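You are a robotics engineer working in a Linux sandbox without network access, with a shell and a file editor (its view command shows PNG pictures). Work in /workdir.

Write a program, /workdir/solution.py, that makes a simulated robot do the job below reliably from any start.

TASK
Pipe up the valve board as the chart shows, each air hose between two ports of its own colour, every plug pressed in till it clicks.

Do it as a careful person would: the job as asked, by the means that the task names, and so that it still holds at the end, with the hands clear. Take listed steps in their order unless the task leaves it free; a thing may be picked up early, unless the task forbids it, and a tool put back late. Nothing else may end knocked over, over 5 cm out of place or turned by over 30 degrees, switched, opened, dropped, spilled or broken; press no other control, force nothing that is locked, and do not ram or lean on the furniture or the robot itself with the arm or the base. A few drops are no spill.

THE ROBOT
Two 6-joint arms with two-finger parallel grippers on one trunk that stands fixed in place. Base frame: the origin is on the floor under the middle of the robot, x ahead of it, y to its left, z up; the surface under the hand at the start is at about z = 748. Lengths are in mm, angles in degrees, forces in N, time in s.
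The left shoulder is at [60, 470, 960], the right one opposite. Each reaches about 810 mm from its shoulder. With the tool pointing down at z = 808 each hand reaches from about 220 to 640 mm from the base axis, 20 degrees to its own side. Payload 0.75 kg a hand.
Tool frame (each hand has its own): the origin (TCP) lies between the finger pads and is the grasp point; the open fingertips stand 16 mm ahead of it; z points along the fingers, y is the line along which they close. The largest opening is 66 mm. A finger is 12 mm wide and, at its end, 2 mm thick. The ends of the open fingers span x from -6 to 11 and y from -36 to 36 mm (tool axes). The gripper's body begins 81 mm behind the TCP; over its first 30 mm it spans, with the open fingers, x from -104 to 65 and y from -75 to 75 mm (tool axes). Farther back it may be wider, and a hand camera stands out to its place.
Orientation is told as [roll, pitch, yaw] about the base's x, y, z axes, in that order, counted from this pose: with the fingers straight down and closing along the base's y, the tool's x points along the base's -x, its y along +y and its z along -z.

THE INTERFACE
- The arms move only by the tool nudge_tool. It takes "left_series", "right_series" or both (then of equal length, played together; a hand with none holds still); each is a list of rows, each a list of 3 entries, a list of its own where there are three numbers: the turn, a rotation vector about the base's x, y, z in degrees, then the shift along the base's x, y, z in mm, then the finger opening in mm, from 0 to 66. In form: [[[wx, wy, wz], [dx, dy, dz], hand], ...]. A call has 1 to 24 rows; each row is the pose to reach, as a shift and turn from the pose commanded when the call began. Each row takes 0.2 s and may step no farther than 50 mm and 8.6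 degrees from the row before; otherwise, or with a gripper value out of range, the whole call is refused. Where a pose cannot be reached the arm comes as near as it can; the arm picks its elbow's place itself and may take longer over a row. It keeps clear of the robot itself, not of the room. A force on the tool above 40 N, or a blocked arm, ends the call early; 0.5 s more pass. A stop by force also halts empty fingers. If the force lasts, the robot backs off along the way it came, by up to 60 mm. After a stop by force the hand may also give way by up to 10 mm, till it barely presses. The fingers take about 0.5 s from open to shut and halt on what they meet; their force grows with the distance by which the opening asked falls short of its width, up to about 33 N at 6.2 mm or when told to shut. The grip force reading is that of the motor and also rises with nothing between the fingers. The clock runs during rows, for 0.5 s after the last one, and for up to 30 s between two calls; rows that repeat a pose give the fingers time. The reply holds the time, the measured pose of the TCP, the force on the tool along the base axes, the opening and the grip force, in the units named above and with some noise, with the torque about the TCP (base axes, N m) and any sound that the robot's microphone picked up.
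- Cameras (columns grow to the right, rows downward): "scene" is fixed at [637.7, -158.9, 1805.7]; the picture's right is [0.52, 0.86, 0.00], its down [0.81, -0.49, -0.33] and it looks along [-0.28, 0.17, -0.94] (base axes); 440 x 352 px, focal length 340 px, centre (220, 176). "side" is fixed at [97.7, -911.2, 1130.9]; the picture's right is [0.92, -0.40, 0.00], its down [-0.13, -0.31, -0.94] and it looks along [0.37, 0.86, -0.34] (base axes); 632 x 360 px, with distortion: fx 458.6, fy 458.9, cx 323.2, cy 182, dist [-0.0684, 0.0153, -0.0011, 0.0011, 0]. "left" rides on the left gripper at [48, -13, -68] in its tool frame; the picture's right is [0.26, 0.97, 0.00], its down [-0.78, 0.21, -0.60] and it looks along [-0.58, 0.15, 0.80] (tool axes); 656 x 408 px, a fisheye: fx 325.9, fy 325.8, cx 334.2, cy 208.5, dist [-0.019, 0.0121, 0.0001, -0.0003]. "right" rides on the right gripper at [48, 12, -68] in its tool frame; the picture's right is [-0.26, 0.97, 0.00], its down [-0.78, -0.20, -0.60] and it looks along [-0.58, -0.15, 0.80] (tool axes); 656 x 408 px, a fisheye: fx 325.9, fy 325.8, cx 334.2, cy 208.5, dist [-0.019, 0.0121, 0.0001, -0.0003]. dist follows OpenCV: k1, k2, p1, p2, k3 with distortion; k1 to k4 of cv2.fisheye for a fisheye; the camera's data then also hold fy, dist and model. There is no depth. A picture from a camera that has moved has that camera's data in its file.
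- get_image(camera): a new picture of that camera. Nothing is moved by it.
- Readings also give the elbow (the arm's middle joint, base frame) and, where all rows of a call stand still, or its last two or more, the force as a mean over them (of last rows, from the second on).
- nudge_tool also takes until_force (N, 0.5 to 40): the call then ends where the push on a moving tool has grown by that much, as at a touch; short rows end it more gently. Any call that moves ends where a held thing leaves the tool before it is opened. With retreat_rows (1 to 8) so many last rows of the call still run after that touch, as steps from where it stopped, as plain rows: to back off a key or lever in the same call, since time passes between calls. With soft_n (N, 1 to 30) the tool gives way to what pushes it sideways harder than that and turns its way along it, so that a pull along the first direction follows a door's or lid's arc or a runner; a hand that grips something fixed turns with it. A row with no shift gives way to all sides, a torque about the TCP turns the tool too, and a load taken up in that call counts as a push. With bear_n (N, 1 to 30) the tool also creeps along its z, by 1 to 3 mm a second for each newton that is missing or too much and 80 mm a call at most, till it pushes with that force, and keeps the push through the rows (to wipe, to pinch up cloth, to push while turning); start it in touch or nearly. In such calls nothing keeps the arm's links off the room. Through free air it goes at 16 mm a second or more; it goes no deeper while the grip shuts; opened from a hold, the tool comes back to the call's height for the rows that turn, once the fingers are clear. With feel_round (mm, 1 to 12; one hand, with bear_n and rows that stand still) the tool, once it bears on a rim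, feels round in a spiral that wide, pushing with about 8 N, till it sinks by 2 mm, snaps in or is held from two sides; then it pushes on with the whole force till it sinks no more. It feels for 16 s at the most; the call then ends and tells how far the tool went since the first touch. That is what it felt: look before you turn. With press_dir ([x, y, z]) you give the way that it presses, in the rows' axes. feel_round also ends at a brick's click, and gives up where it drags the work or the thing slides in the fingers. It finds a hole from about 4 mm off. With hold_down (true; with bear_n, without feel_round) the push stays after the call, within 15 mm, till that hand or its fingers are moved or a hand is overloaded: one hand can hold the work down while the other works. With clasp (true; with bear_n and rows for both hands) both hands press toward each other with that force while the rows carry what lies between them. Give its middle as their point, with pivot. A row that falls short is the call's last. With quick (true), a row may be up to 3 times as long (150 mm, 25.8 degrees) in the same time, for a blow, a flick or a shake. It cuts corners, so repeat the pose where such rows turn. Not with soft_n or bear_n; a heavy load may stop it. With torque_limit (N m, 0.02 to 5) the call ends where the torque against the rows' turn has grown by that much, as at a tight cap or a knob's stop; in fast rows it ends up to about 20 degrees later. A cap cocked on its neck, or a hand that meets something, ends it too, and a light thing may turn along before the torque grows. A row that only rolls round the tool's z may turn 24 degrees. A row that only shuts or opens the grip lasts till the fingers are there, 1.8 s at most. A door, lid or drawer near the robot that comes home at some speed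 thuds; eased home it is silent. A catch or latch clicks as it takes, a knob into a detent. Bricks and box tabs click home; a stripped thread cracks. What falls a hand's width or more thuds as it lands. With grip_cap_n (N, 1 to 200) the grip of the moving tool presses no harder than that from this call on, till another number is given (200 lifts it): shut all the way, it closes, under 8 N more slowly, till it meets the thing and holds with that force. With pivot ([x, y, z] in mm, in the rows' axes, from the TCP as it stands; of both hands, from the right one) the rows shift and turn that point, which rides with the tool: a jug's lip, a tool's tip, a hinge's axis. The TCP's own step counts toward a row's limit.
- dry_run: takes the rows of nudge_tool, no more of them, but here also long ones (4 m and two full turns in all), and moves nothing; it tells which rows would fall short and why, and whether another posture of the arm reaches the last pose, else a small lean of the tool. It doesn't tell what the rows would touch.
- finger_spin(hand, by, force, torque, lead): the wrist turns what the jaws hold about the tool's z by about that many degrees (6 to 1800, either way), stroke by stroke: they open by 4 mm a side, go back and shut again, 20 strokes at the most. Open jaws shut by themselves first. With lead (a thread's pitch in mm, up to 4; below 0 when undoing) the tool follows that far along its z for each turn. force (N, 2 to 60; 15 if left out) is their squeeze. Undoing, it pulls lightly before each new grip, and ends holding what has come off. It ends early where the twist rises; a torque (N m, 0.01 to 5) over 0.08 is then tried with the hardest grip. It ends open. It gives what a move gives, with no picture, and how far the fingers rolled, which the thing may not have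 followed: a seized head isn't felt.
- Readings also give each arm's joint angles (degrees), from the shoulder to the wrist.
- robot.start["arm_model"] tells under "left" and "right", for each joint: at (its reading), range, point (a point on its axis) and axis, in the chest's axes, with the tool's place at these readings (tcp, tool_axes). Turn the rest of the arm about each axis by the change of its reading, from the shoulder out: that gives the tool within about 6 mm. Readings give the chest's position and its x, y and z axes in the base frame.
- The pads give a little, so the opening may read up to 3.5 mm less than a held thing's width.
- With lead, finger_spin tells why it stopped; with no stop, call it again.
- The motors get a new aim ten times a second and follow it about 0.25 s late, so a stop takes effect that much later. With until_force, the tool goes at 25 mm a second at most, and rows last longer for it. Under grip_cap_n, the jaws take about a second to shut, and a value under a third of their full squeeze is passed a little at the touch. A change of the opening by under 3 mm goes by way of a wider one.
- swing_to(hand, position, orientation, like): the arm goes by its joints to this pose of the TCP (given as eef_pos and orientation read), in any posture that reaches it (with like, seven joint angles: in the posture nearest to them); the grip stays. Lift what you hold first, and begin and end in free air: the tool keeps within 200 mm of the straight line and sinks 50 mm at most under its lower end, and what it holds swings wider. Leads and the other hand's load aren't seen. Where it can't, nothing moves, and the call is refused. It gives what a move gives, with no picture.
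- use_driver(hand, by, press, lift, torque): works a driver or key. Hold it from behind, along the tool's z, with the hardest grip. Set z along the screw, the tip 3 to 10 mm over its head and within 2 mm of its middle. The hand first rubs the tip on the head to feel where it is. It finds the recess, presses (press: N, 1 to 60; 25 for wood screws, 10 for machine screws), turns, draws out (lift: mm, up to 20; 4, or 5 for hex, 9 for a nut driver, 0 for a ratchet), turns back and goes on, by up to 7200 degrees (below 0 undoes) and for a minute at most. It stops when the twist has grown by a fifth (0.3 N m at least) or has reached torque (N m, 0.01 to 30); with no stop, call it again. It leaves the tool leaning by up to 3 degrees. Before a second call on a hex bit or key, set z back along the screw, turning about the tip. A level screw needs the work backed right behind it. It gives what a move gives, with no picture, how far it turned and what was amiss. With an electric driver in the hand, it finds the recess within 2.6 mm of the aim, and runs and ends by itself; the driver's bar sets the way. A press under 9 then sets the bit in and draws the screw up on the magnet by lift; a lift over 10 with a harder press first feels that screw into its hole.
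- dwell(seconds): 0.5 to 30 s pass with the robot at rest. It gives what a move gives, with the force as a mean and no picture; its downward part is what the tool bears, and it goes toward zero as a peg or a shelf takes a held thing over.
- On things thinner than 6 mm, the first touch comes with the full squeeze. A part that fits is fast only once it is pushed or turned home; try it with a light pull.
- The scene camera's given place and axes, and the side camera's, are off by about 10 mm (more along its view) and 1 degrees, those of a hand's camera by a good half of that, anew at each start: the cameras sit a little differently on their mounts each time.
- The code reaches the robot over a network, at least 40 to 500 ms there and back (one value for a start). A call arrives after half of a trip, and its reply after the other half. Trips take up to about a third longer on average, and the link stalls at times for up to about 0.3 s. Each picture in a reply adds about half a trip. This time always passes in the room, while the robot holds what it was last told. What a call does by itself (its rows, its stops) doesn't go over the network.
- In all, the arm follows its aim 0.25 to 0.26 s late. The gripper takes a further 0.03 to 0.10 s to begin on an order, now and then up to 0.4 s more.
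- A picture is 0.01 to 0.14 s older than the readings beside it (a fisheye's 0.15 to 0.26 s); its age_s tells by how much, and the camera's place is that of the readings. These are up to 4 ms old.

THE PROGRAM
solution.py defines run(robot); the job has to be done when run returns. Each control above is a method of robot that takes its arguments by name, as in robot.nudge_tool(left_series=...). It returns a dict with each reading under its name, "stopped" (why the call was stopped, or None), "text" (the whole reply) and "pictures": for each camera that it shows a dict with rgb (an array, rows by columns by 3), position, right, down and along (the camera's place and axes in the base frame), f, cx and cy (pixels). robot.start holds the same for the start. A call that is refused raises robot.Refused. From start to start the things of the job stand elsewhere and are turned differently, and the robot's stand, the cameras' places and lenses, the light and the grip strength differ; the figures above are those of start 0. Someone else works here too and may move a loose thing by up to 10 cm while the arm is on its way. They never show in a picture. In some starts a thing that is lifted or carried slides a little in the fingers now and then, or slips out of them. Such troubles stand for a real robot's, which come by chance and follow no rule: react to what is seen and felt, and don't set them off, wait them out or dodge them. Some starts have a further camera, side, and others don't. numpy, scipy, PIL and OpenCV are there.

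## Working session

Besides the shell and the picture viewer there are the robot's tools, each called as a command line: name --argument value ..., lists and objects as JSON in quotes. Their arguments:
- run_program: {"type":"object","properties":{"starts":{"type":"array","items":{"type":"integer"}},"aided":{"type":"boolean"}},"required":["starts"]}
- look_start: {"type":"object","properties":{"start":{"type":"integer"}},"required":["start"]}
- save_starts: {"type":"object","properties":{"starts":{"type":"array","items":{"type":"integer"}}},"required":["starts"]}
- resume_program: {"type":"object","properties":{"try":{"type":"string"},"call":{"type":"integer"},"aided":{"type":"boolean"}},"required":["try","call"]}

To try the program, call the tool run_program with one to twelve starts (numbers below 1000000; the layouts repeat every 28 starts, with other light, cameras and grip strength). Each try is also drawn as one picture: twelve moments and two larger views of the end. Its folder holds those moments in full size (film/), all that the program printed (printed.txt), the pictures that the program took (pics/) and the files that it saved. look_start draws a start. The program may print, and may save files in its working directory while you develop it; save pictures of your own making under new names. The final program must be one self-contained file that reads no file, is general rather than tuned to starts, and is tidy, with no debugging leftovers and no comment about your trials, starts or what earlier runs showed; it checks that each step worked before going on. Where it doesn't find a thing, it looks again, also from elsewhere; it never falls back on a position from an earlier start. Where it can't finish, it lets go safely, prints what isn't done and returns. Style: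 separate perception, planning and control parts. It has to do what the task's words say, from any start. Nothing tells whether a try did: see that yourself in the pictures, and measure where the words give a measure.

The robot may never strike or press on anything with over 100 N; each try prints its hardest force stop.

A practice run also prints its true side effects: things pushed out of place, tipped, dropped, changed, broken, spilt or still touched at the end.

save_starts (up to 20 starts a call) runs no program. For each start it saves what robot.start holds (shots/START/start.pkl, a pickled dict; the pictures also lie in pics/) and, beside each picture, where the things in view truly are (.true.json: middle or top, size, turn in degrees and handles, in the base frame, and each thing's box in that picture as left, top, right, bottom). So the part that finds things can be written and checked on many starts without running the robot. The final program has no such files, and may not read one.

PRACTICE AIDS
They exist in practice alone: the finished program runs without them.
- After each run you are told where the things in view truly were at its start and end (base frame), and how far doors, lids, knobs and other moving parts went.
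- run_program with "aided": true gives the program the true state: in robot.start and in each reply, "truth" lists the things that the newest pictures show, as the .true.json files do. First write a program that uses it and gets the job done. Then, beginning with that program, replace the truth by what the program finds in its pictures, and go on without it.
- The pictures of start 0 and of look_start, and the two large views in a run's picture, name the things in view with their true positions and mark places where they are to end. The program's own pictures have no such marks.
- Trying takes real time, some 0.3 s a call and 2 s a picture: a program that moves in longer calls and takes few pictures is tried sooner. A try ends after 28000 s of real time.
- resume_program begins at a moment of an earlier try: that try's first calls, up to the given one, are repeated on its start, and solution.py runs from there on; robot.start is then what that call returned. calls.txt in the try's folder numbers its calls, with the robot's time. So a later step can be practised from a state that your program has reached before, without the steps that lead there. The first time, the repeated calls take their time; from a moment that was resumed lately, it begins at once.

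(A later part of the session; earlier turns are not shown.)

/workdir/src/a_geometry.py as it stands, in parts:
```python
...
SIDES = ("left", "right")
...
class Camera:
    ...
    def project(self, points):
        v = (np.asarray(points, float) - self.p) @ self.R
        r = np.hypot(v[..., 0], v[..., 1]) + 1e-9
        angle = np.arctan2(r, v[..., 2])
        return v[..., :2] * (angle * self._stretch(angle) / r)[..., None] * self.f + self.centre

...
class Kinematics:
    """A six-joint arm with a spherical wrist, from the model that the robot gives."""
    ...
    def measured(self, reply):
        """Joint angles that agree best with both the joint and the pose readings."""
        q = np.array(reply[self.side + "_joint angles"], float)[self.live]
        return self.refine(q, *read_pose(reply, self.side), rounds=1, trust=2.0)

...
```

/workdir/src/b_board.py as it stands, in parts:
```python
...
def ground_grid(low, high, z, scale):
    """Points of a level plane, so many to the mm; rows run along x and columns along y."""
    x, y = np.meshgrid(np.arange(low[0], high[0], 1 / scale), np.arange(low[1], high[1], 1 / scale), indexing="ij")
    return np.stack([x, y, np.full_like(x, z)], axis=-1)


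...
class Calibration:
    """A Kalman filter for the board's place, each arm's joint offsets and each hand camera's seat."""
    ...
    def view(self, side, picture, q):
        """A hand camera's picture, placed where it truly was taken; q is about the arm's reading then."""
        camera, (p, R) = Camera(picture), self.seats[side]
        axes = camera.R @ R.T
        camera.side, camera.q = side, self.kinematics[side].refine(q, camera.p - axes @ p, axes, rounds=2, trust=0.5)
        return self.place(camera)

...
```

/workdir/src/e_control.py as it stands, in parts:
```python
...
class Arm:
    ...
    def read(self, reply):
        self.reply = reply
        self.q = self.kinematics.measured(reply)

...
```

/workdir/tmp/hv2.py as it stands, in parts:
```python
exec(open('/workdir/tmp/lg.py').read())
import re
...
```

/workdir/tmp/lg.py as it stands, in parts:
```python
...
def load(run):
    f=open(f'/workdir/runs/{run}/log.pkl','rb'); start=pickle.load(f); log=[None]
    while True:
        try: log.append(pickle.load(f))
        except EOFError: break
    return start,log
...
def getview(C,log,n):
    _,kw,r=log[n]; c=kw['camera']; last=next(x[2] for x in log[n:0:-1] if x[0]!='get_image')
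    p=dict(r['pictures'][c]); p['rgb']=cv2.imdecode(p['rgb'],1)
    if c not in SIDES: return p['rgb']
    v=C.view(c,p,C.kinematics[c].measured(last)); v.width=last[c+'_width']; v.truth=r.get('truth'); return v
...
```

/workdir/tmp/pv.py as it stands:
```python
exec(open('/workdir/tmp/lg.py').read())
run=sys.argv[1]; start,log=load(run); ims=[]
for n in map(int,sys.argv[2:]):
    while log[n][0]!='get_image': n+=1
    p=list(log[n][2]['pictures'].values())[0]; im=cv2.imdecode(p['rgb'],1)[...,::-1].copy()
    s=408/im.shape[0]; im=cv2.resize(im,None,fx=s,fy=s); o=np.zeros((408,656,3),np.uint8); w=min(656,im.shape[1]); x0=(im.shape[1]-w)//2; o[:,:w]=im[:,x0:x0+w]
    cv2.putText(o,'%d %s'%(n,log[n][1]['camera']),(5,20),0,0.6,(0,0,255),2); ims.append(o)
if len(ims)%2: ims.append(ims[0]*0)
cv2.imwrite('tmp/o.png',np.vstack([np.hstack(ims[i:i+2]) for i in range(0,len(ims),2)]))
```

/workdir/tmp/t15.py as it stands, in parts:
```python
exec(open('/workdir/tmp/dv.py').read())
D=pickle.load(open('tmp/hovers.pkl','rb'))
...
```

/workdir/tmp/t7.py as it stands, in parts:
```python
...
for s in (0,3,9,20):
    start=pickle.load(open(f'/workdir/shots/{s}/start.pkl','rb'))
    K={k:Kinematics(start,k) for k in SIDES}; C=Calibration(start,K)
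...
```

View /workdir/tmp/o.png

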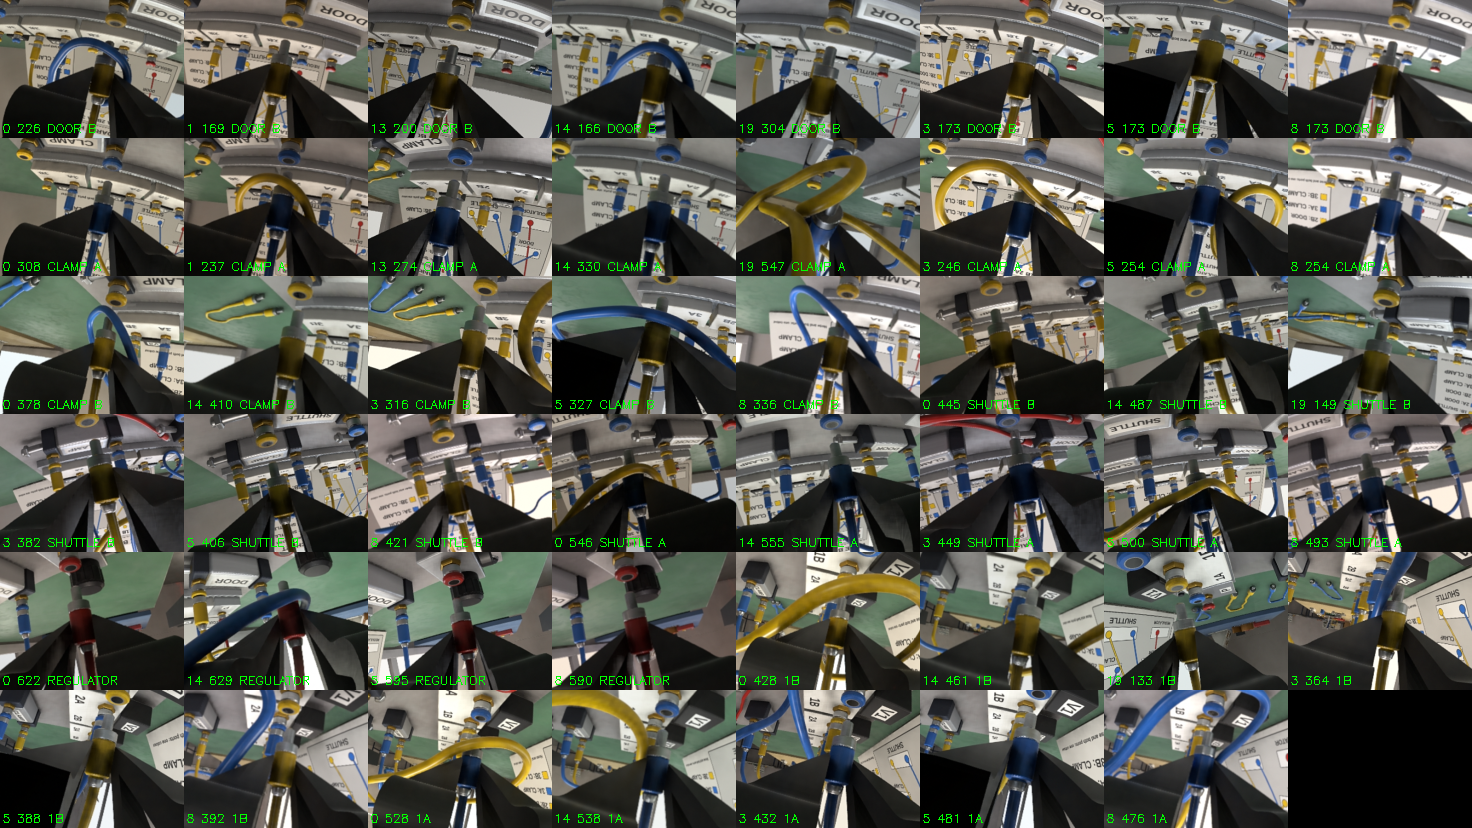

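```bash
cd /workdir; cat > tmp/ps.py <<'E'
import re,glob,sys,collections
H=collections.Counter(); P=collections.Counter()
for pre in sys.argv[1:]:
  for f in sorted(glob.glob(f'runs/{pre}*/log.txt')):
    txt=open(f).read()
    for blk in re.split(r'\n(?=[^\n]*\] SEAT)',txt)[1:]:
        L=blk.split('\n'); tries=0; n=0; res='none'
        for l in L[1:]:
            if 'TROUBLE' in l: res='fail'; break
            if ' try ' in l: tries+=1; n=0
            if 'heard: snap' in l: res='snap'; break
            m=re.search(r'push (\d+)',l)
            if m and int(m.group(1))>=11: n+=1
        H[res,n]+=1; P[res,tries]+=1
print(sorted(H.items())); print(sorted(P.items()))
E
python3 tmp/ps.py 011 012; W=150 tmp/L 012_start3 405 540 'reach miss|goal|try |push|hold |hover|sight' | cut -c1-150 | head -60
```

```text
[(('fail', 0), 54), (('fail', 1), 1), (('fail', 3), 3), (('fail', 8), 2), (('fail', 10), 1), (('fail', 12), 9), (('snap', 0), 16), (('snap', 1), 57), (('snap', 2), 33), (('snap', 3), 13), (('snap', 4), 5), (('snap', 7), 3), (('snap', 8), 1), (('snap', 9), 1), (('snap', 11), 1)]
[(('fail', 0), 28), (('fail', 1), 31), (('fail', 2), 5), (('fail', 8), 1), (('fail', 19), 5), (('snap', 1), 104), (('snap', 2), 16), (('snap', 3), 7), (('snap', 4), 2), (('snap', 5), 1)]
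[405 904s] choice 11.5 ('1A', 'SHUTTLE A') right [467.63 -313.04 747.07]
[405 904s] choice 11.5 ('1A', 'SHUTTLE A') right [422.58 -321.48 747.41]
[405 904s] LINK ('1A', 'SHUTTLE A') ('left', 'right') right [467.63 -313.04 747.07]
[407 910s] sight [467.54 -313.57 746.66] [-0.21 0.98 0.01] moved [-0.09 -0.53 -0.41] score 0.66 truth ([-1.7, -0.2, -0.8], 90)
[408 912s] reach miss [1.03 -0.63 -0.84] [1.03 -0.63 -0.84]
[409 914s] at plug [1.1 0.23 11.75] F [-12. -1. 5.2] [-11.6 -1.2 6.1]
[410 916s] closed 12.6 32.9
[411 916s] hold [0.43 -0.03 11.43] [55.79 -0.47] tip [23.59 -0.15 27.17] score 0.57 w 12.6
[418 937s] hanging [434.4 -120.87 1034.79] [-0.37 0.18 -0.91] score 0.78 rel [93.26 8.06 -182.32] truth ([2.9, -6.7, -0.6], 13)
[420 941s] sight [436.31 -124.72 1033.49] [-0.26 -0.03 -0.96] moved [0.95 -2.21 -1.6] score 0.80 truth ([0.1, -1.0, -0.8], 13)
[421 941s] sight [436.53 -124.86 1032.86] [-0.27 -0.03 -0.96] moved [0.22 -0.14 -0.62] score 0.82 truth ([-0.1, -0.9, -0.2], 13)
[421 941s] grasp -75.23377811909478 2.3042118819248443 toward -86.09671160307111
[423 946s] sight [436.54 -123.81 1031.23] [-0.25 -0.01 -0.97] moved [0.01 1.05 -1.64] score 0.82 truth ([-0.3, -2.1, 0.5], 13)
[424 950s] reach miss [-0.81 -0.23 -0.63] [-0.81 -0.23 -0.63]
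[426 951s] sight [436.82 -124.32 1030.15] [-0.25 0.01 -0.97] moved [0.28 -0.52 -1.08] score 0.72 truth ([-0.6, -0.7, -0.4], 13)
[427 954s] closed 11.6 33.3
[428 954s] hold [5.13 0.1 8.08] [55.01 -0.99] tip [28.07 -0.18 24.14] score 0.54 w 11.6
[429 959s] SEAT left 1A [-90, -100, -80, -70]
[429 959s] goal left [-0. 92. 92.] az -90 el 35 q [29. 48. 64. 64. 54. -94.]
[429 959s] goal right [-0. -37. 220.] az 90 el 35 q [24. 36. 61. 58. 66. -82.]
[432 966s] hold [5.14 -0.03 8.1] [55.55 0.62] tip [28.23 0.14 23.94] score 0.41 w 11.5
[432 966s] hover 1A -90 ports ['1A'] local [-0.23 -0.32 0.37] q [28.59 52.05 64.84 67.21 52.17 -99.45]
[434 970s] reach miss [0.2 0.67 -0.31] [-0.06 0.67 -0.23]
[435 972s] try -1.7 0.0 tip [0.04 -0.4 -1.83]
[436 973s] push 4 tip [-0.13 -0.32 -3.65] F [6.1, -3.9, 7.8] w 10.8 ['snap']
[437 974s] push 7 tip [-0.31 -0.1 -6.13] F [8.6, -6.0, 8.4] w 10.8 ['snap']
[438 976s] push 11 tip [-0.13 -0.29 -7.54] F [12.7, -8.9, 11.1] w 10.8 ['snap']
[439 977s] TEXT ['heard: snap']
[439 977s] push 14 tip [-0.25 0.16 -12.22] F [13.7, -10.6, 13.1] w 10.8 ['snap']
[440 978s] push 16 tip [-0.19 0.6 -12.28] F [-4.5, -0.3, 20.0] w 10.8 ['snap']
[441 980s] push 4 tip [-0.23 -0.49 -12.2] F [-10.0, 3.4, 9.7] w 10.7 ['snap']
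[445 990s] SEAT right SHUTTLE A [20, 10, 0, -10]
[445 990s] goal right [-207. -0. 90.] az 20 el 34 q [72. 23. 113. -85. 41. 123.]
[449 1002s] hold [0.88 0.03 10.93] [58.04 3.46] tip [24.62 0.92 25.75] score 0.24 w 12.5
[449 1002s] hover SHUTTLE A 20 ports ['REGULATOR', 'SHUTTLE A'] local [-0.44 -0.18 0.54] q [71.89 28.39 114.01 -92.78 41.44 132.82]
[451 1006s] reach miss [-0.22 0.87 0.68] [-0.11 0.43 0.61]
[452 1007s] try -1.7 0.0 tip [-0.51 0.27 -1.61]
[453 1008s] push 4 tip [-0.74 0.01 -2.81] F [3.2, -0.5, 6.6] w 12.5 ['snap']
[454 1010s] push 7 tip [-0.85 0.04 -3.38] F [1.7, 3.3, 8.6] w 12.5 ['snap']
[455 1011s] push 10 tip [-1.07 -0.37 -6.31] F [5.0, 6.5, 8.3] w 12.5 ['snap']
[456 1012s] push 11 tip [-0.92 -0.39 -7.2] F [3.0, 6.2, 12.8] w 12.5 ['snap']
[457 1014s] push 14 tip [-1.49 -0.75 -8.54] F [3.1, 3.1, 14.2] w 12.5 ['snap']
[458 1015s] TEXT ['heard: snap']
[458 1015s] push 17 tip [-2.2 -0.78 -11.37] F [3.4, 1.8, 15.6] w 12.6 ['snap']
[459 1016s] push 19 tip [-2.14 -0.66 -11.86] F [3.9, 3.8, 21.8] w 12.6 ['snap']
[460 1018s] push 4 tip [-1.25 -0.23 -11.77] F [1.6, -0.7, 9.5] w 12.6 ['snap']
[473 1049s] TROUBLE no hose is to be had
[492 1092s] lying red [384.59 52.04 754.02] 69 score 0.78 7.0 True
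[492 1092s] lying red [456. 9.44 749.85] 54 score 0.63 7.0 True
[492 1092s] lying yellow [337.39 -112.06 809.06] 88 score 0.32 7.0 True
[513 1154s] lying red [447.61 15.31 735.09] 57 score 0.57 7.0 True
[513 1154s] lying red [382.78 59.81 743.4] 57 score 0.52 7.0 True
[513 1154s] lying red [450.03 43.5 731.68] 40 score 0.49 7.0 True
[513 1154s] lying yellow [428.17 -157.69 807.94] 23 score 0.37 7.0 True
[513 1154s] lying blue [485.27 57.54 729.55] -89 score 0.34 7.0 True
[515 1173s] TROUBLE no hose is to be had
[534 1216s] lying red [384.47 52.33 753.17] 70 score 0.77 7.0 True
[534 1216s] lying red [455.3 8.58 744.82] 53 score 0.63 7.0 True
[534 1216s] lying yellow [532.83 -91.06 798.59] 116 score 0.45 7.0 True
[534 1216s] lying yellow [337.16 -121.62 794.55] 83 score 0.37 7.0 True
```

```bash
cd /workdir; ls runs/012_start3 runs/012_start3/film | tr '\n' ' '; W=150 tmp/L 012_start3 40 100 'reach miss|goal|try |push|hold |hover|sight' | cut -c1-150 | head -32; cat > tmp/sc.py <<'E'
exec(open('/workdir/tmp/lg.py').read())
# scene pictures of a run: start and each snap
run=sys.argv[1]; cam=sys.argv[2]; a,b=map(int,sys.argv[3:5]); start,log=load(run); ims=[]
def add(rgb,n):
    im=cv2.resize(rgb[...,::-1],None,fx=440/rgb.shape[1],fy=440/rgb.shape[1]); cv2.putText(im,str(n),(5,20),0,0.6,(0,0,255),2); ims.append(im)
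if a==0: add(start['pictures'][cam]['rgb'],0)
for n in range(max(a,1),min(b,len(log))):
    if log[n][0]=='get_image' and log[n][1]['camera']==cam: add(cv2.imdecode(log[n][2]['pictures'][cam]['rgb'],1),n)
ims=ims[:9]
while len(ims)%3: ims.append(ims[0]*0)
cv2.imwrite('tmp/o.png',np.vstack([np.hstack(ims[i:i+3]) for i in range(0,len(ims),3)]))
E
python3 tmp/sc.py 012_start3 scene 0 280
```

```text
runs/012_start3: calls.txt film film.png log.pkl log.txt pics printed.txt solution.py state  runs/012_start3/film: 00_0s.png 01_102s.png 02_224s.png 03_500s.png 04_804s.png 05_1050s.png 06_1309s.png 07_1706s.png 08_2064s.png 09_2346s.png 10_2480s.png 11_2731s.png [43 112s] lying blue [365.5 219.94 747.74] -77 score 0.76 8.5 True
[43 112s] lying yellow [516.78 233.19 745.76] -100 score 0.76 17.0 True
[43 112s] lying yellow [472.3 241.73 744.92] -100 score 0.74 17.0 True
[43 112s] lying blue [633.88 205.45 746.14] -92 score 0.72 17.0 True
[43 112s] lying blue [587.84 206.04 746.36] -92 score 0.71 17.0 True
[43 112s] lying blue [389.08 227.69 746.86] -54 score 0.69 8.5 True
[43 112s] lying red [254.21 244.39 746.44] -122 score 0.65 17.0 False
[43 112s] lying red [299.37 217.11 746.51] -120 score 0.58 17.0 False
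[51 137s] lying blue [422.4 -322.09 747.41] 103 score 0.76 17.0 False
[51 137s] lying blue [466.98 -311.94 747.55] 103 score 0.75 17.0 False
[51 137s] lying yellow [506.25 -305.19 746.14] 98 score 0.75 17.0 False
[51 137s] lying yellow [380.67 -339.41 747.6] 97 score 0.74 17.0 False
[51 137s] lying yellow [335.42 -345.18 747.91] 97 score 0.72 2.5 False
[51 137s] lying yellow [551.72 -298.05 746.64] 99 score 0.69 17.0 False
[52 147s] choice -0.7 ('2A', 'DOOR A') left [365.5 219.94 747.74]
[52 147s] choice -0.5 ('2A', 'DOOR A') left [587.84 206.04 746.36]
[52 147s] choice 0.7 ('2A', 'DOOR A') left [633.88 205.45 746.14]
[52 147s] LINK ('2A', 'DOOR A') ('right', 'left') left [365.5 219.94 747.74]
[55 157s] sight [365.24 219.75 747.47] [0.22 -0.97 0.1] moved [-0.26 -0.18 -0.28] score 0.82 truth ([-0.2, -0.0, -0.4], 96)
[57 161s] reach miss [0.64 -1.29 -0.84] [0.77 -0.31 0.27]
[58 163s] at plug [2.01 0.2 11.61] F [-6.3 4.5 7.] [-7.6 3.7 7.1]
[59 165s] closed 12.1 32.7
[60 165s] hold [0.31 0.4 12.11] [53.68 0.49] tip [22.87 0.54 28.7] score 0.48 w 12.1
[67 187s] hanging [485.91 92.51 1098.68] [0.58 -0.36 -0.73] score 0.70 rel [146.29 -37.16 -117.79] truth ([-5.1, -7.3, 0.9], 45)
[69 191s] sight [485.8 89.05 1097.49] [0.53 -0.43 -0.73] moved [0.31 -2.87 -1.16] score 0.79 truth ([-5.5, -3.2, 2.1], 45)
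[70 191s] sight [486.39 89.29 1097.24] [0.52 -0.43 -0.73] moved [0.59 0.24 -0.25] score 0.81 truth ([-5.1, -3.4, 3.3], 45)
[70 191s] grasp 57.250204567406584 5.5348443105224145 toward 75.49382863008381
[72 196s] sight [481.65 88.23 1097.31] [0.57 -0.4 -0.71] moved [-4.74 -1.07 0.07] score 0.69 truth ([-0.8, -3.6, 3.1], 45)
[74 200s] reach miss [0.15 1.44 0.59] [0.03 0.45 0.89]
[76 202s] sight [480.98 92.03 1098.21] [0.57 -0.39 -0.72] moved [-0.67 3.8 0.9] score 0.81 truth ([0.8, 0.5, 0.3], 44)
[77 204s] reach miss [-0.55 0.23 1.15] [-0.55 0.23 1.15]
[79 205s] sight [481.51 93.89 1098.73] [0.58 -0.38 -0.72] moved [0.53 1.87 0.51] score 0.79 truth ([0.2, 0.5, 0.7], 44)
```

View /workdir/tmp/o.png

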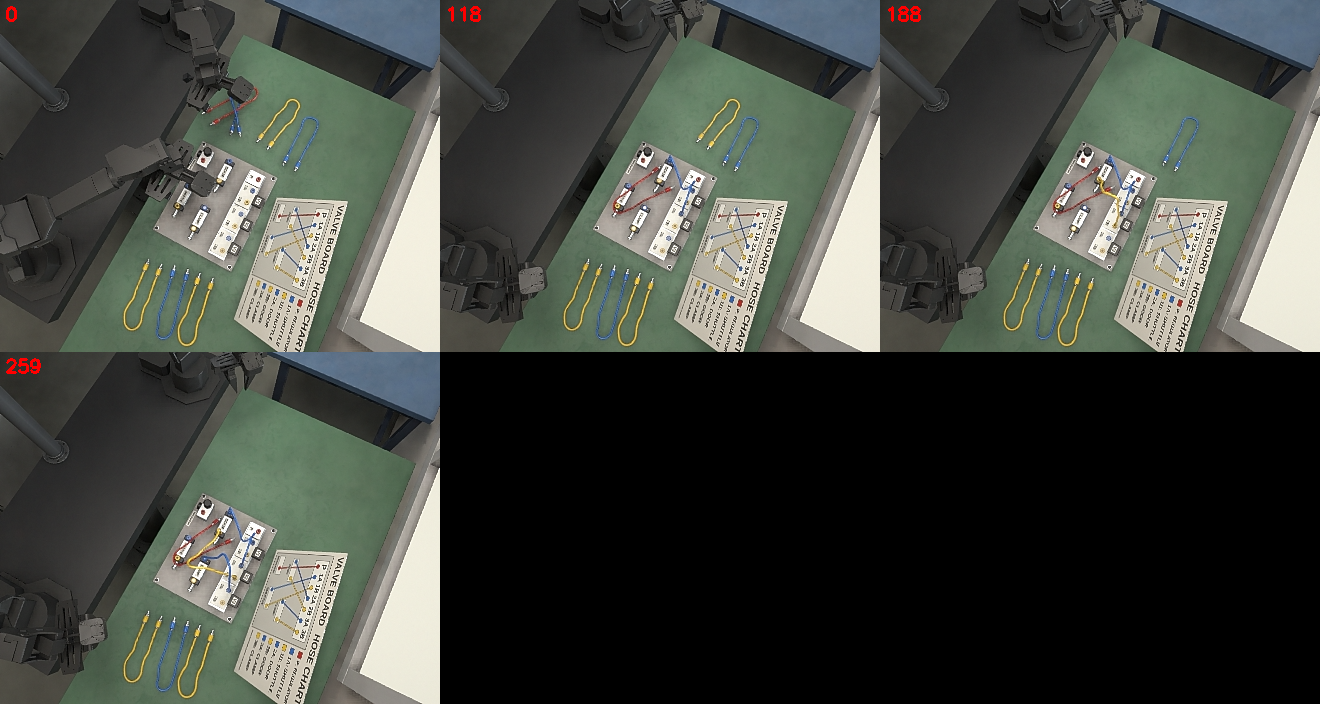

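```bash
cd /workdir; python3 tmp/pv.py 012_start3 39 55 67 69; grep -n "def table_maps" -A 60 src/c_plugs.py | cut -d- -f2- | head -75
```

```text
273:def table_maps(cameras, grid):
    """For each hose colour, where it lies on the table; each spot is taken from the nearest view that shows it."""
    nearness = np.array([unhidden(camera, grid) / np.linalg.norm(grid - camera.p, axis=-1) for camera in cameras])
    best = np.argmax(nearness, axis=0)
    return {colour: (np.choose(best, [camera.sample(colourness(camera, colour), grid) for camera in cameras]) > 0.45)
            & (nearness.max(axis=0) > 0) for colour in COLOURS}


def judge_plugs(plugs, maps, corner):
    """Notes for each lying plug the room beside it, and whether its hose runs uncovered to another plug."""
    def at(image, plug, along, across):
        s, t = np.meshgrid(along, across, indexing="ij")
        cells = plug.centre[:2] - corner + s[..., None] * plug.axis[:2] + t[..., None] * unit(np.cross(UP, plug.axis))[:2]
        cells = np.clip(np.round(cells).astype(int), 0, np.array(image.shape) - 1)
        return image[cells[..., 0], cells[..., 1]]

    labels = {colour: cv2.connectedComponents(cv2.morphologyEx(seen.astype(np.uint8), cv2.MORPH_CLOSE, np.ones((3, 3))))[1]
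              for colour, seen in maps.items()}
    pieces = [(plug.colour, np.bincount(at(labels[plug.colour], plug, np.arange(-24, -17), np.arange(-3, 4)).ravel(),
                                        minlength=2)[1:].argmax()) for plug in plugs]
    taken = np.any(list(maps.values()), axis=0)
    for plug, piece in zip(plugs, pieces):
        offsets = np.arange(9.5, 24)
        blocked = sum(at(taken, plug, np.arange(-12, 11), sign * offsets).sum(axis=0) > 2 for sign in (1, -1))
        plug.room = offsets[np.argmax(blocked > 0)] - BARREL_RADIUS if blocked.any() else 17.0
        plug.uncovered = pieces.count(piece) > 1


# ======================================================================================
# Perception: the chart
# ======================================================================================

# The chart leans back.  Its pose is the middle of its foot and its turn, in the board's axes.
CHART_LEAN, CHART_WIDTH, CHART_HEIGHT = 60.0, 424.0, 262.0
# It shows each port as a dot: how far up its slope, and how far to the left.
CHART_DOTS = {name: np.array([217 + 0.83 * x, 70 + 0.72 * y]) for name, (x, y, _) in PORTS.items()}
VALVE_PORTS = [name for name, (x, _, _) in PORTS.items() if x == 0]


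def on_chart(pose, spots):
    """Spots of the chart as points in the board's axes."""
    slope = rot([0, -CHART_LEAN, 0])[:, :2]
    return np.array([pose[0], pose[1], -PORT_HEIGHT]) + np.asarray(spots, float) @ (rot(pose[2] * UP) @ slope).T


def find_chart(camera, calibration):
    """The pose of the chart at which its dots agree best with a picture, and the share of them that do."""
    maps = {colour: cv2.GaussianBlur(colourness(camera, colour), (0, 0), 2.0) for colour in COLOURS}
    best = (0.0, np.array([150.0, 0, 0]))
    for reach, step in (((110, 220, 30), (5, 5, 3)), ((8, 8, 4), (1, 1, 0.5))):
        xs, ys, turns = (np.arange(-r, r + 0.1, s) + middle for r, s, middle in zip(reach, step, best[1]))
        shifts = np.stack(np.meshgrid(xs, ys, [0.0], indexing="ij"), axis=-1)[:, :, 0]
        for turn in turns:
            dots = on_chart((0, 0, turn), list(CHART_DOTS.values()))
            scores = np.mean([camera.sample(maps[PORT_COLOUR[name]], calibration.from_board(shifts + dot))
                              for name, dot in zip(CHART_DOTS, dots)], axis=0)
            cell = np.unravel_index(np.argmax(scores), scores.shape)
            if scores[cell] > best[0]:
                best = scores[cell], np.r_[shifts[cell][:2], turn]
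    return best[1], best[0]
```

View /workdir/tmp/o.png

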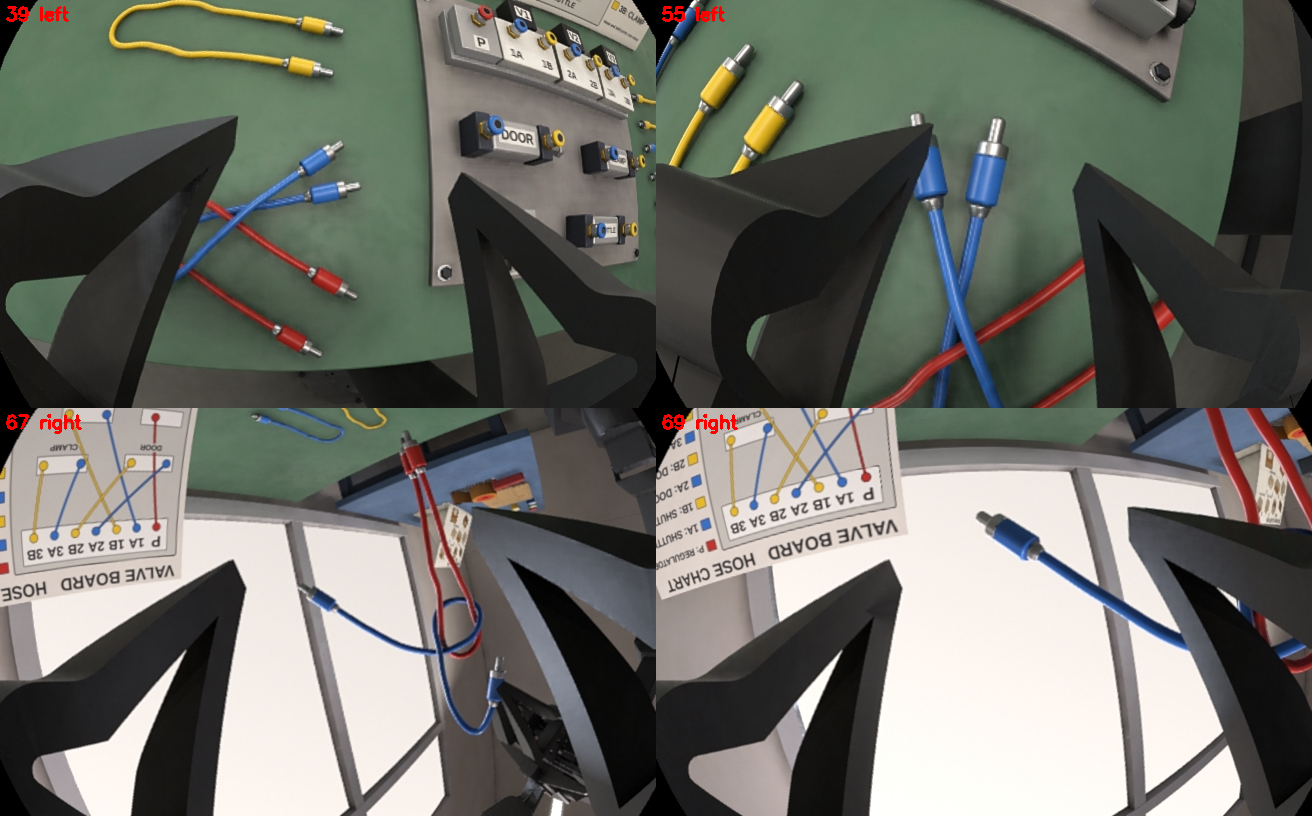

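```bash
cd /workdir; cat > tmp/tg.py <<'E'
exec(open('/workdir/tmp/dv.py').read())
ims=[]
for s in range(28):
    st=pickle.load(open(f'shots/{s}/start.pkl','rb')); C=Calibration(st,{k:Kinematics(st,k) for k in SIDES})
    v=C.view('left',st['pictures']['left'],C.kinematics['left'].measured(st))
    T=json.load(open(glob.glob(f'shots/{s}/pics/*scene*.true.json')[0])); T=T['things'] if isinstance(T,dict) else T
    red=[t['centre'] for t in T if t['name']=='red hose plug']
    c=np.mean(red,0) if red else np.array([300,260,0]); 
    g=ground_grid((c[0]-90,c[1]-70),(c[0]+150,c[1]+220),745,0.82)
    px=v.project(g).astype(np.float32); im=cv2.remap(v.rgb,px[...,0],px[...,1],cv2.INTER_CUBIC)[::-1,::-1,::-1].copy()[:196,:236]
    cv2.putText(im,str(s),(3,14),0,0.5,(255,255,255),1); ims.append(im)
ims+= [ims[0]*0]*2
cv2.imwrite('tmp/o.png',np.vstack([np.hstack(ims[i:i+6]) for i in range(0,30,6)]))
E
python3 tmp/tg.py
```

```text
(no output)
```

View /workdir/tmp/o.png

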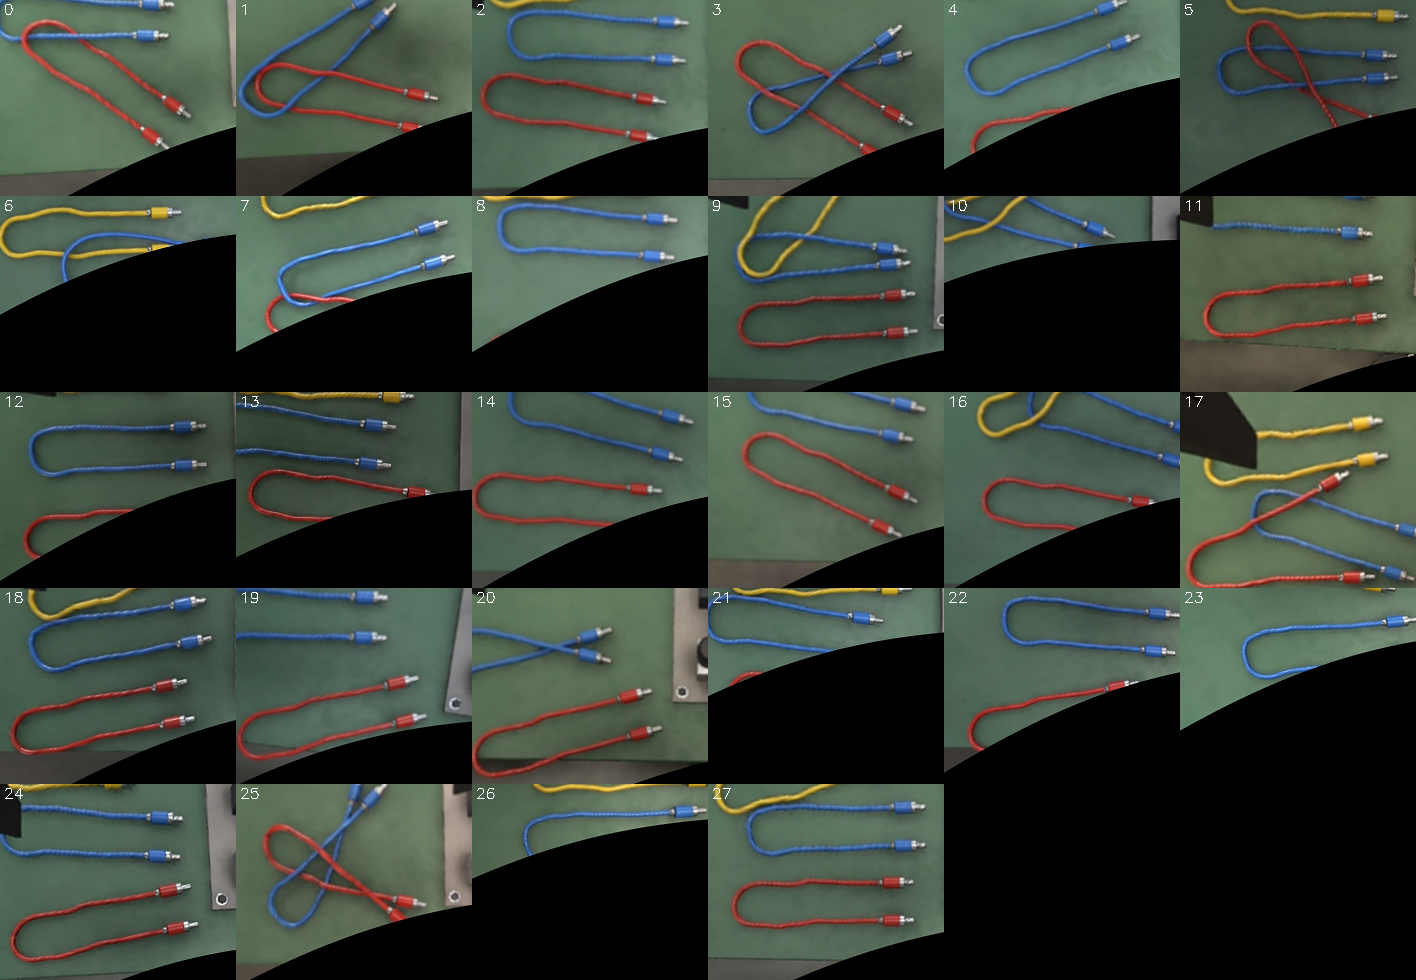

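```bash
cd /workdir; cat > tmp/hg.py <<'E'
import re,glob,sys,numpy as np
np.set_printoptions(precision=0,suppress=True,linewidth=200)
R=[]
for pre in sys.argv[1:]:
  for f in sorted(glob.glob(f'runs/{pre}*/log.txt')):
    last=None
    for m in re.finditer(r'\[(\d+) \d+s\]\s+hanging \[(.*?)\] \[(.*?)\] score (\S+) rel \[(.*?)\]',open(f).read()):
        if m.group(1)==last: continue
        last=m.group(1); rel=np.array(m.group(5).split(),float); R.append((rel[2],np.hypot(*rel[:2]),f[5:-8],last,m.group(4)))
R.sort(key=lambda r:-r[0])
for r in R[:22]: print('%.0f %.0f'%r[:2],*r[2:],end=' | ')
print(); print(np.percentile([r[0] for r in R],[0,5,25,50,75,90]),len(R))
E
python3 tmp/hg.py 011 012; W=150 tmp/L 012_start19 56 130 'reach miss|goal|try |push|hold |hover|sight' | cut -c1-130 | head -40;  W=150 tmp/L 012_start19 328 560 'reach miss|goal|try |push|lying|choice' | cut -c1-150 | head -50
```

```text
-53 79 011_start3 83 0.60 | -118 151 012_start3 67 0.70 | -159 102 011_start20 66 0.67 | -159 91 011_start2 153 0.59 | -160 90 011_start25 88 0.80 | -161 95 011_start0 437 0.70 | -161 89 012_start5 464 0.60 | -163 90 011_start25 288 0.71 | -163 99 012_start3 350 0.67 | -163 99 012_start1 309 0.57 | -164 89 011_start5 175 0.38 | -164 93 012_start3 282 0.73 | -165 96 012_start13 65 0.65 | -165 101 012_start1 67 0.55 | -165 94 012_start1 297 0.57 | -166 96 012_start1 281 0.64 | -166 101 011_start20 290 0.42 | -166 87 012_start8 556 0.31 | -167 99 011_start20 912 0.55 | -168 96 012_start1 325 0.63 | -169 100 012_start5 445 0.55 | -169 95 012_start1 395 0.63 | 
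[-287. -228. -182. -175. -169. -164.] 97
[56 132s] choice 2.2 ('2A', 'DOOR A') right [437.53 -395.92 749.2]
[56 132s] choice 8.8 ('1B', 'SHUTTLE B') right [365.56 -347.15 749.31]
[56 132s] choice 8.8 ('1B', 'SHUTTLE B') right [557.8 -345.46 748.45]
[56 132s] LINK ('2A', 'DOOR A') ('right', 'left') right [437.53 -395.92 749.2]
[58 140s] sight [437.76 -395.45 748.68] [-0.26 0.97 -0.02] moved [0.22 0.47 -0.52] score 0.75 truth ([-3.4, 0.8, -1.5], 90)
[59 142s] reach miss [0.56 -0.69 0.46] [0.56 -0.69 0.46]
[60 143s] at plug [0.52 0.99 10.33] F [-10.4 1.5 5.4] [-11.7 0.4 5.6]
[61 145s] closed 12.2 31.7
[62 145s] hold [-1.01 0.48 10.21] [55.08 0.21] tip [21.95 0.54 26.24] score 0.35 w 12.2
[63 147s] TROUBLE the right hand lost its hold
[66 148s] TEXT ['stopped in row 1 (right hand): the held thing left the tool; the commanded pose is now the measured one']
[82 171s] lying yellow [551.63 176.96 747.36] -103 score 0.76 17.0 False
[82 171s] lying yellow [512.06 178.88 747.77] -99 score 0.75 17.0 False
[82 171s] lying blue [414.08 188.71 748.52] -84 score 0.75 17.0 True
[82 171s] lying blue [459.09 193.87 747.83] -83 score 0.71 17.0 True
[82 171s] lying red [367.19 142.28 749.15] -67 score 0.66 17.0 True
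[82 171s] lying red [324.93 125.75 749.82] -66 score 0.64 17.0 True
[82 171s] lying blue [653.22 211.94 747.82] -89 score 0.42 2.5 True
[82 171s] lying blue [639.78 218.66 747.34] -117 score 0.33 2.5 True
[102 221s] lying blue [502.47 -400.55 749.26] 66 score 0.76 2.5 True
[102 221s] lying blue [437.77 -394.76 749.09] 106 score 0.75 2.5 True
[102 221s] lying yellow [512.5 -332.69 749.25] 72 score 0.73 17.0 False
[102 221s] lying yellow [365.36 -345.44 747.09] 71 score 0.73 17.0 True
[102 221s] lying yellow [557.39 -345.14 748.49] 72 score 0.72 17.0 False
[102 221s] lying yellow [322.23 -330.17 748.61] 70 score 0.71 17.0 True
[104 235s] choice -1.0 ('1B', 'SHUTTLE B') right [322.23 -330.17 748.61]
[104 235s] choice -0.8 ('1B', 'SHUTTLE B') right [365.36 -345.44 747.09]
[104 235s] choice -0.6 ('2A', 'DOOR A') left [414.08 188.71 748.52]
[104 235s] LINK ('1B', 'SHUTTLE B') ('right', 'left') right [322.23 -330.17 748.61]
[107 243s] sight [321.97 -330.4 748.14] [0.35 0.94 0.01] moved [-0.26 -0.23 -0.47] score 0.72 truth ([-3.1, 1.0, -2.2], 90)
[109 246s] reach miss [1.81 0.5 -0.62] [1.15 0.29 0.76]
[110 247s] at plug [2.28 2.31 11.82] F [-8.1 -3.1 6.4] [-7.5 0.4 6.4]
[111 249s] closed 12.4 32.5
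[112 249s] hold [0.8 0.7 11.54] [55.15 -1.66] tip [23.77 0.24 27.54] score 0.44 w 12.4
[119 270s] hanging [369.36 -27.03 1037.88] [-0.14 -0.24 -0.96] score 0.44 rel [27.98 103.66 -177.2] truth ([-0.1, -4.8, -4.2], 14)
[121 274s] sight [370.1 -31.36 1035.14] [-0.25 -0.11 -0.96] moved [1.19 -5.12 -3.11] score 0.67 truth ([0.1, -1.7, -1.5], 14)
[122 274s] sight [370.59 -31.89 1034.94] [-0.24 -0.11 -0.96] moved [0.49 -0.52 -0.2] score 0.66 truth ([-0.4, -1.1, -1.3], 14)
[122 274s] grasp -17.74882301474391 1.442130757509611 toward -14.762714368639376
[124 277s] sight [371.26 -32.53 1034.8] [-0.24 -0.14 -0.96] moved [0.68 -0.64 -0.14] score 0.63 truth ([-1.1, -0.2, -1.2], 14)
[125 279s] reach miss [0.98 0.32 0.54] [0.98 0.32 0.54]
[328 632s] choice 6.4 ('3A', 'CLAMP A') right [436.18 -396.33 748.98]
[328 632s] choice 6.8 ('3A', 'CLAMP A') right [502.9 -401.26 751.93]
[328 632s] choice 14.5 ('3A', 'CLAMP A') left [653.79 212.15 746.83]
[328 632s] LINK ('3A', 'CLAMP A') ('right', 'left') right [436.18 -396.33 748.98]
[330 639s] sight [436.27 -396.17 748.3] [-0.28 0.96 -0.03] moved [0.08 0.17 -0.68] score 0.75 truth ([-3.8, 0.5, -1.0], 90)
[331 641s] reach miss [0.43 -0.38 0.58] [0.43 -0.38 0.58]
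[332 642s] at plug [-0.15 1.11 11.22] F [-10.9 -0.3 5.1] [-9. 0.3 5.7]
[333 644s] closed 11.6 31.8
[334 644s] hold [-1.53 0.57 10.64] [55.35 0.95] tip [21.5 0.83 26.56] score 0.33 w 11.6
[341 663s] hanging [476.57 -36.69 928.54] [-0.34 -0.63 0.69] score 0.33 rel [136.53 92.79 -286.89] truth ([7.5, 6.4, -15.8], 38)
[343 667s] sight [484.45 -41.13 925.05] [0.41 0.42 -0.81] moved [10.33 -5.11 -6.47] score 0.32 truth ([-7.2, 1.4, 1.2], 38)
[344 667s] sight [485.07 -41.19 925.03] [0.41 0.42 -0.81] moved [0.62 -0.06 -0.03] score 0.28 truth ([-7.7, 1.4, 1.3], 38)
[344 667s] grasp -43.693753837151334 1.4432709302052813 toward -55.122072747640715
[346 671s] sight [478.69 -39.95 926.76] [0.44 0.41 -0.8] moved [-6.37 1.23 1.73] score 0.40 truth ([-1.7, 0.3, -0.6], 38)
[347 673s] reach miss [-0.44 -0.4 0.09] [-0.44 -0.4 0.09]
[349 674s] sight [494.46 -62.58 933.01] [0.5 0.35 -0.79] moved [15.76 -22.63 6.25] score 0.43 truth ([-1.0, -0.5, -0.9], 38)
[350 676s] reach miss [0.22 -0.14 0.16] [0.22 -0.14 0.16]
[352 677s] sight [506.56 -91.47 937.98] [0.56 0.25 -0.79] moved [12.1 -28.89 4.98] score 0.39 truth ([-1.6, -1.8, -0.9], 39)
[353 678s] reach miss [-0.31 0.38 0.36] [-0.31 0.38 0.36]
[355 679s] sight [503.42 -98.37 931.94] [0.58 0.28 -0.76] moved [-3.14 -6.9 -6.04] score 0.02 truth ([6.3, -26.1, 6.9], 42)
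[355 679s] TROUBLE the blue plug isn't where it was
[361 689s] TEXT ['heard: thud']
[368 712s] hanging [448.18 -114.73 942.93] [0.07 -0.2 -0.98] score 0.54 rel [107.39 14.43 -273.14] truth ([0.2, -4.4, -4.1], 14)
[370 715s] sight [451.31 -119.34 939.37] [0.05 -0.12 -0.99] moved [-2.41 4.03 2.25] score 0.51 truth ([-2.8, -0.6, -0.4], 14)
[371 715s] sight [451.24 -119.43 939.37] [0.05 -0.1 -0.99] moved [-0.07 -0.09 -0.] score 0.50 truth ([-2.7, -0.7, -0.4], 14)
[371 715s] grasp -79.3839450575438 2.5493385004186893 toward -87.06312040028506
[373 718s] sight [451.02 -118.89 938.6] [0.04 -0.14 -0.99] moved [-0.21 0.54 -0.76] score 0.64 truth ([-2.4, -0.9, 0.3], 14)
[375 721s] reach miss [-1.7 -1.48 1.95] [-0.57 0.06 -2.25]
[377 722s] sight [447.59 -146.53 948.27] [0.02 -0.23 -0.97] moved [-3.43 -27.64 9.66] score 0.69 truth ([-4.8, 0.6, -0.5], 15)
[379 725s] reach miss [-4.92 -3.18 1.6] [-3.72 -1.65 0.76]
[381 726s] sight [444.96 -163.67 951.7] [-0.01 -0.43 -0.9] moved [-2.63 -17.13 3.43] score 0.33 truth ([-2.9, 6.6, -2.6], 16)
[383 729s] reach miss [-7.32 -3.18 1.22] [-2.05 -0.63 0.34]
[385 730s] sight [442.53 -160.55 955.28] [-0.01 -0.41 -0.91] moved [-2.43 3.12 3.58] score 0.10 truth ([-2.4, 0.3, -0.1], 24)
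[385 730s] TROUBLE the blue plug isn't where it was
[396 747s] hanging [457.48 -117.88 931.72] [-0.49 0.05 -0.87] score 0.53 rel [117.09 11.01 -280.27] truth ([-1.1, 0.4, 2.1], 15)
[398 752s] sight [474.19 -126.11 926.41] [-0.33 -0.05 -0.94] moved [0.39 0.84 1.48] score 0.00 truth ([-36.3, 11.6, 4.1], 13)
[398 752s] TROUBLE the blue plug isn't where it was
[411 784s] hanging [435.95 -108.54 941.19] [0.02 -0.2 -0.98] score 0.65 rel [95.43 20.56 -276.65] truth ([-0.1, -4.6, -4.4], 13)
[413 787s] sight [438.84 -113.89 936.94] [-0.09 -0.15 -0.98] moved [1.88 -3.79 -3.1] score 0.66 truth ([-2.0, 0.3, -0.1], 13)
[414 787s] sight [439.14 -114.15 936.78] [-0.13 -0.13 -0.98] moved [0.3 -0.27 -0.16] score 0.66 truth ([-2.0, 0.3, 0.1], 13)
[414 787s] grasp -76.24492302544552 3.430323256489041 toward -78.84960520437843
[416 793s] sight [438.55 -113.02 936.91] [-0.02 -0.15 -0.99] moved [-0.59 1.14 0.14] score 0.73 truth ([-2.4, -0.7, -0.0], 13)
[418 796s] reach miss [-2.05 -0.63 1.17] [-0.82 -0.96 -0.08]
[420 797s] sight [441.1 -128.28 943.17] [-0.01 -0.16 -0.99] moved [2.55 -15.26 6.26] score 0.69 truth ([-2.0, -0.3, -0.3], 12)
[422 799s] reach miss [-2.02 -2.34 1.88] [-1.64 -0.8 0.5]
[424 800s] sight [443.18 -151.36 947.79] [-0.03 -0.2 -0.98] moved [2.08 -23.08 4.61] score 0.38 truth ([3.1, 0.2, -1.0], 16)
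[426 803s] reach miss [-4.36 -3.01 2.07] [-2.93 -0.46 -2.56]
[428 804s] sight [444.66 -165.86 952.07] [-0.05 -0.21 -0.98] moved [1.47 -14.5 4.28] score 0.64 truth ([-4.2, -0.2, -0.3], 16)
[429 806s] closed 4.8 32.0
[430 807s] TROUBLE the left hand missed the blue hose
```

```bash
cd /workdir; python3 tmp/pv.py 012_start19 341 346 368 373 377 387; python3 - <<'E'
import json,glob,numpy as np
for s in (0,3,19,20):
    T=json.load(open(glob.glob(f'/workdir/shots/{s}/pics/*scene*.true.json')[0])); T=T['things'] if isinstance(T,dict) else T
    print(s,[(t['name'][:6],np.round(t.get('size',[0])).astype(int).tolist(),np.round(t['centre'][:2]).astype(int).tolist()) for t in T if 'hose' in t['name'] and 'plug' not in t['name']])
E
```

```text
0 [('red ai', [0], [346, 304]), ('blue a', [0], [413, 336]), ('yellow', [0], [347, -436]), ('blue a', [0], [409, -410]), ('yellow', [0], [496, 311]), ('blue a', [0], [612, 321])]
3 [('red ai', [0], [332, 324]), ('blue a', [0], [329, 318]), ('yellow', [0], [369, -450]), ('blue a', [0], [468, -423]), ('yellow', [0], [513, 344]), ('blue a', [0], [612, 314])]
19 [('red ai', [0], [304, 235]), ('blue a', [0], [423, 299]), ('yellow', [0], [303, -439]), ('blue a', [0], [459, -500]), ('yellow', [0], [551, 284]), ('blue a', [0], [668, 317])]
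20 [('red ai', [0], [243, 279]), ('blue a', [0], [349, 334]), ('yellow', [0], [268, -392]), ('blue a', [0], [422, -409]), ('yellow', [0], [462, 278]), ('blue a', [0], [676, 310])]
```

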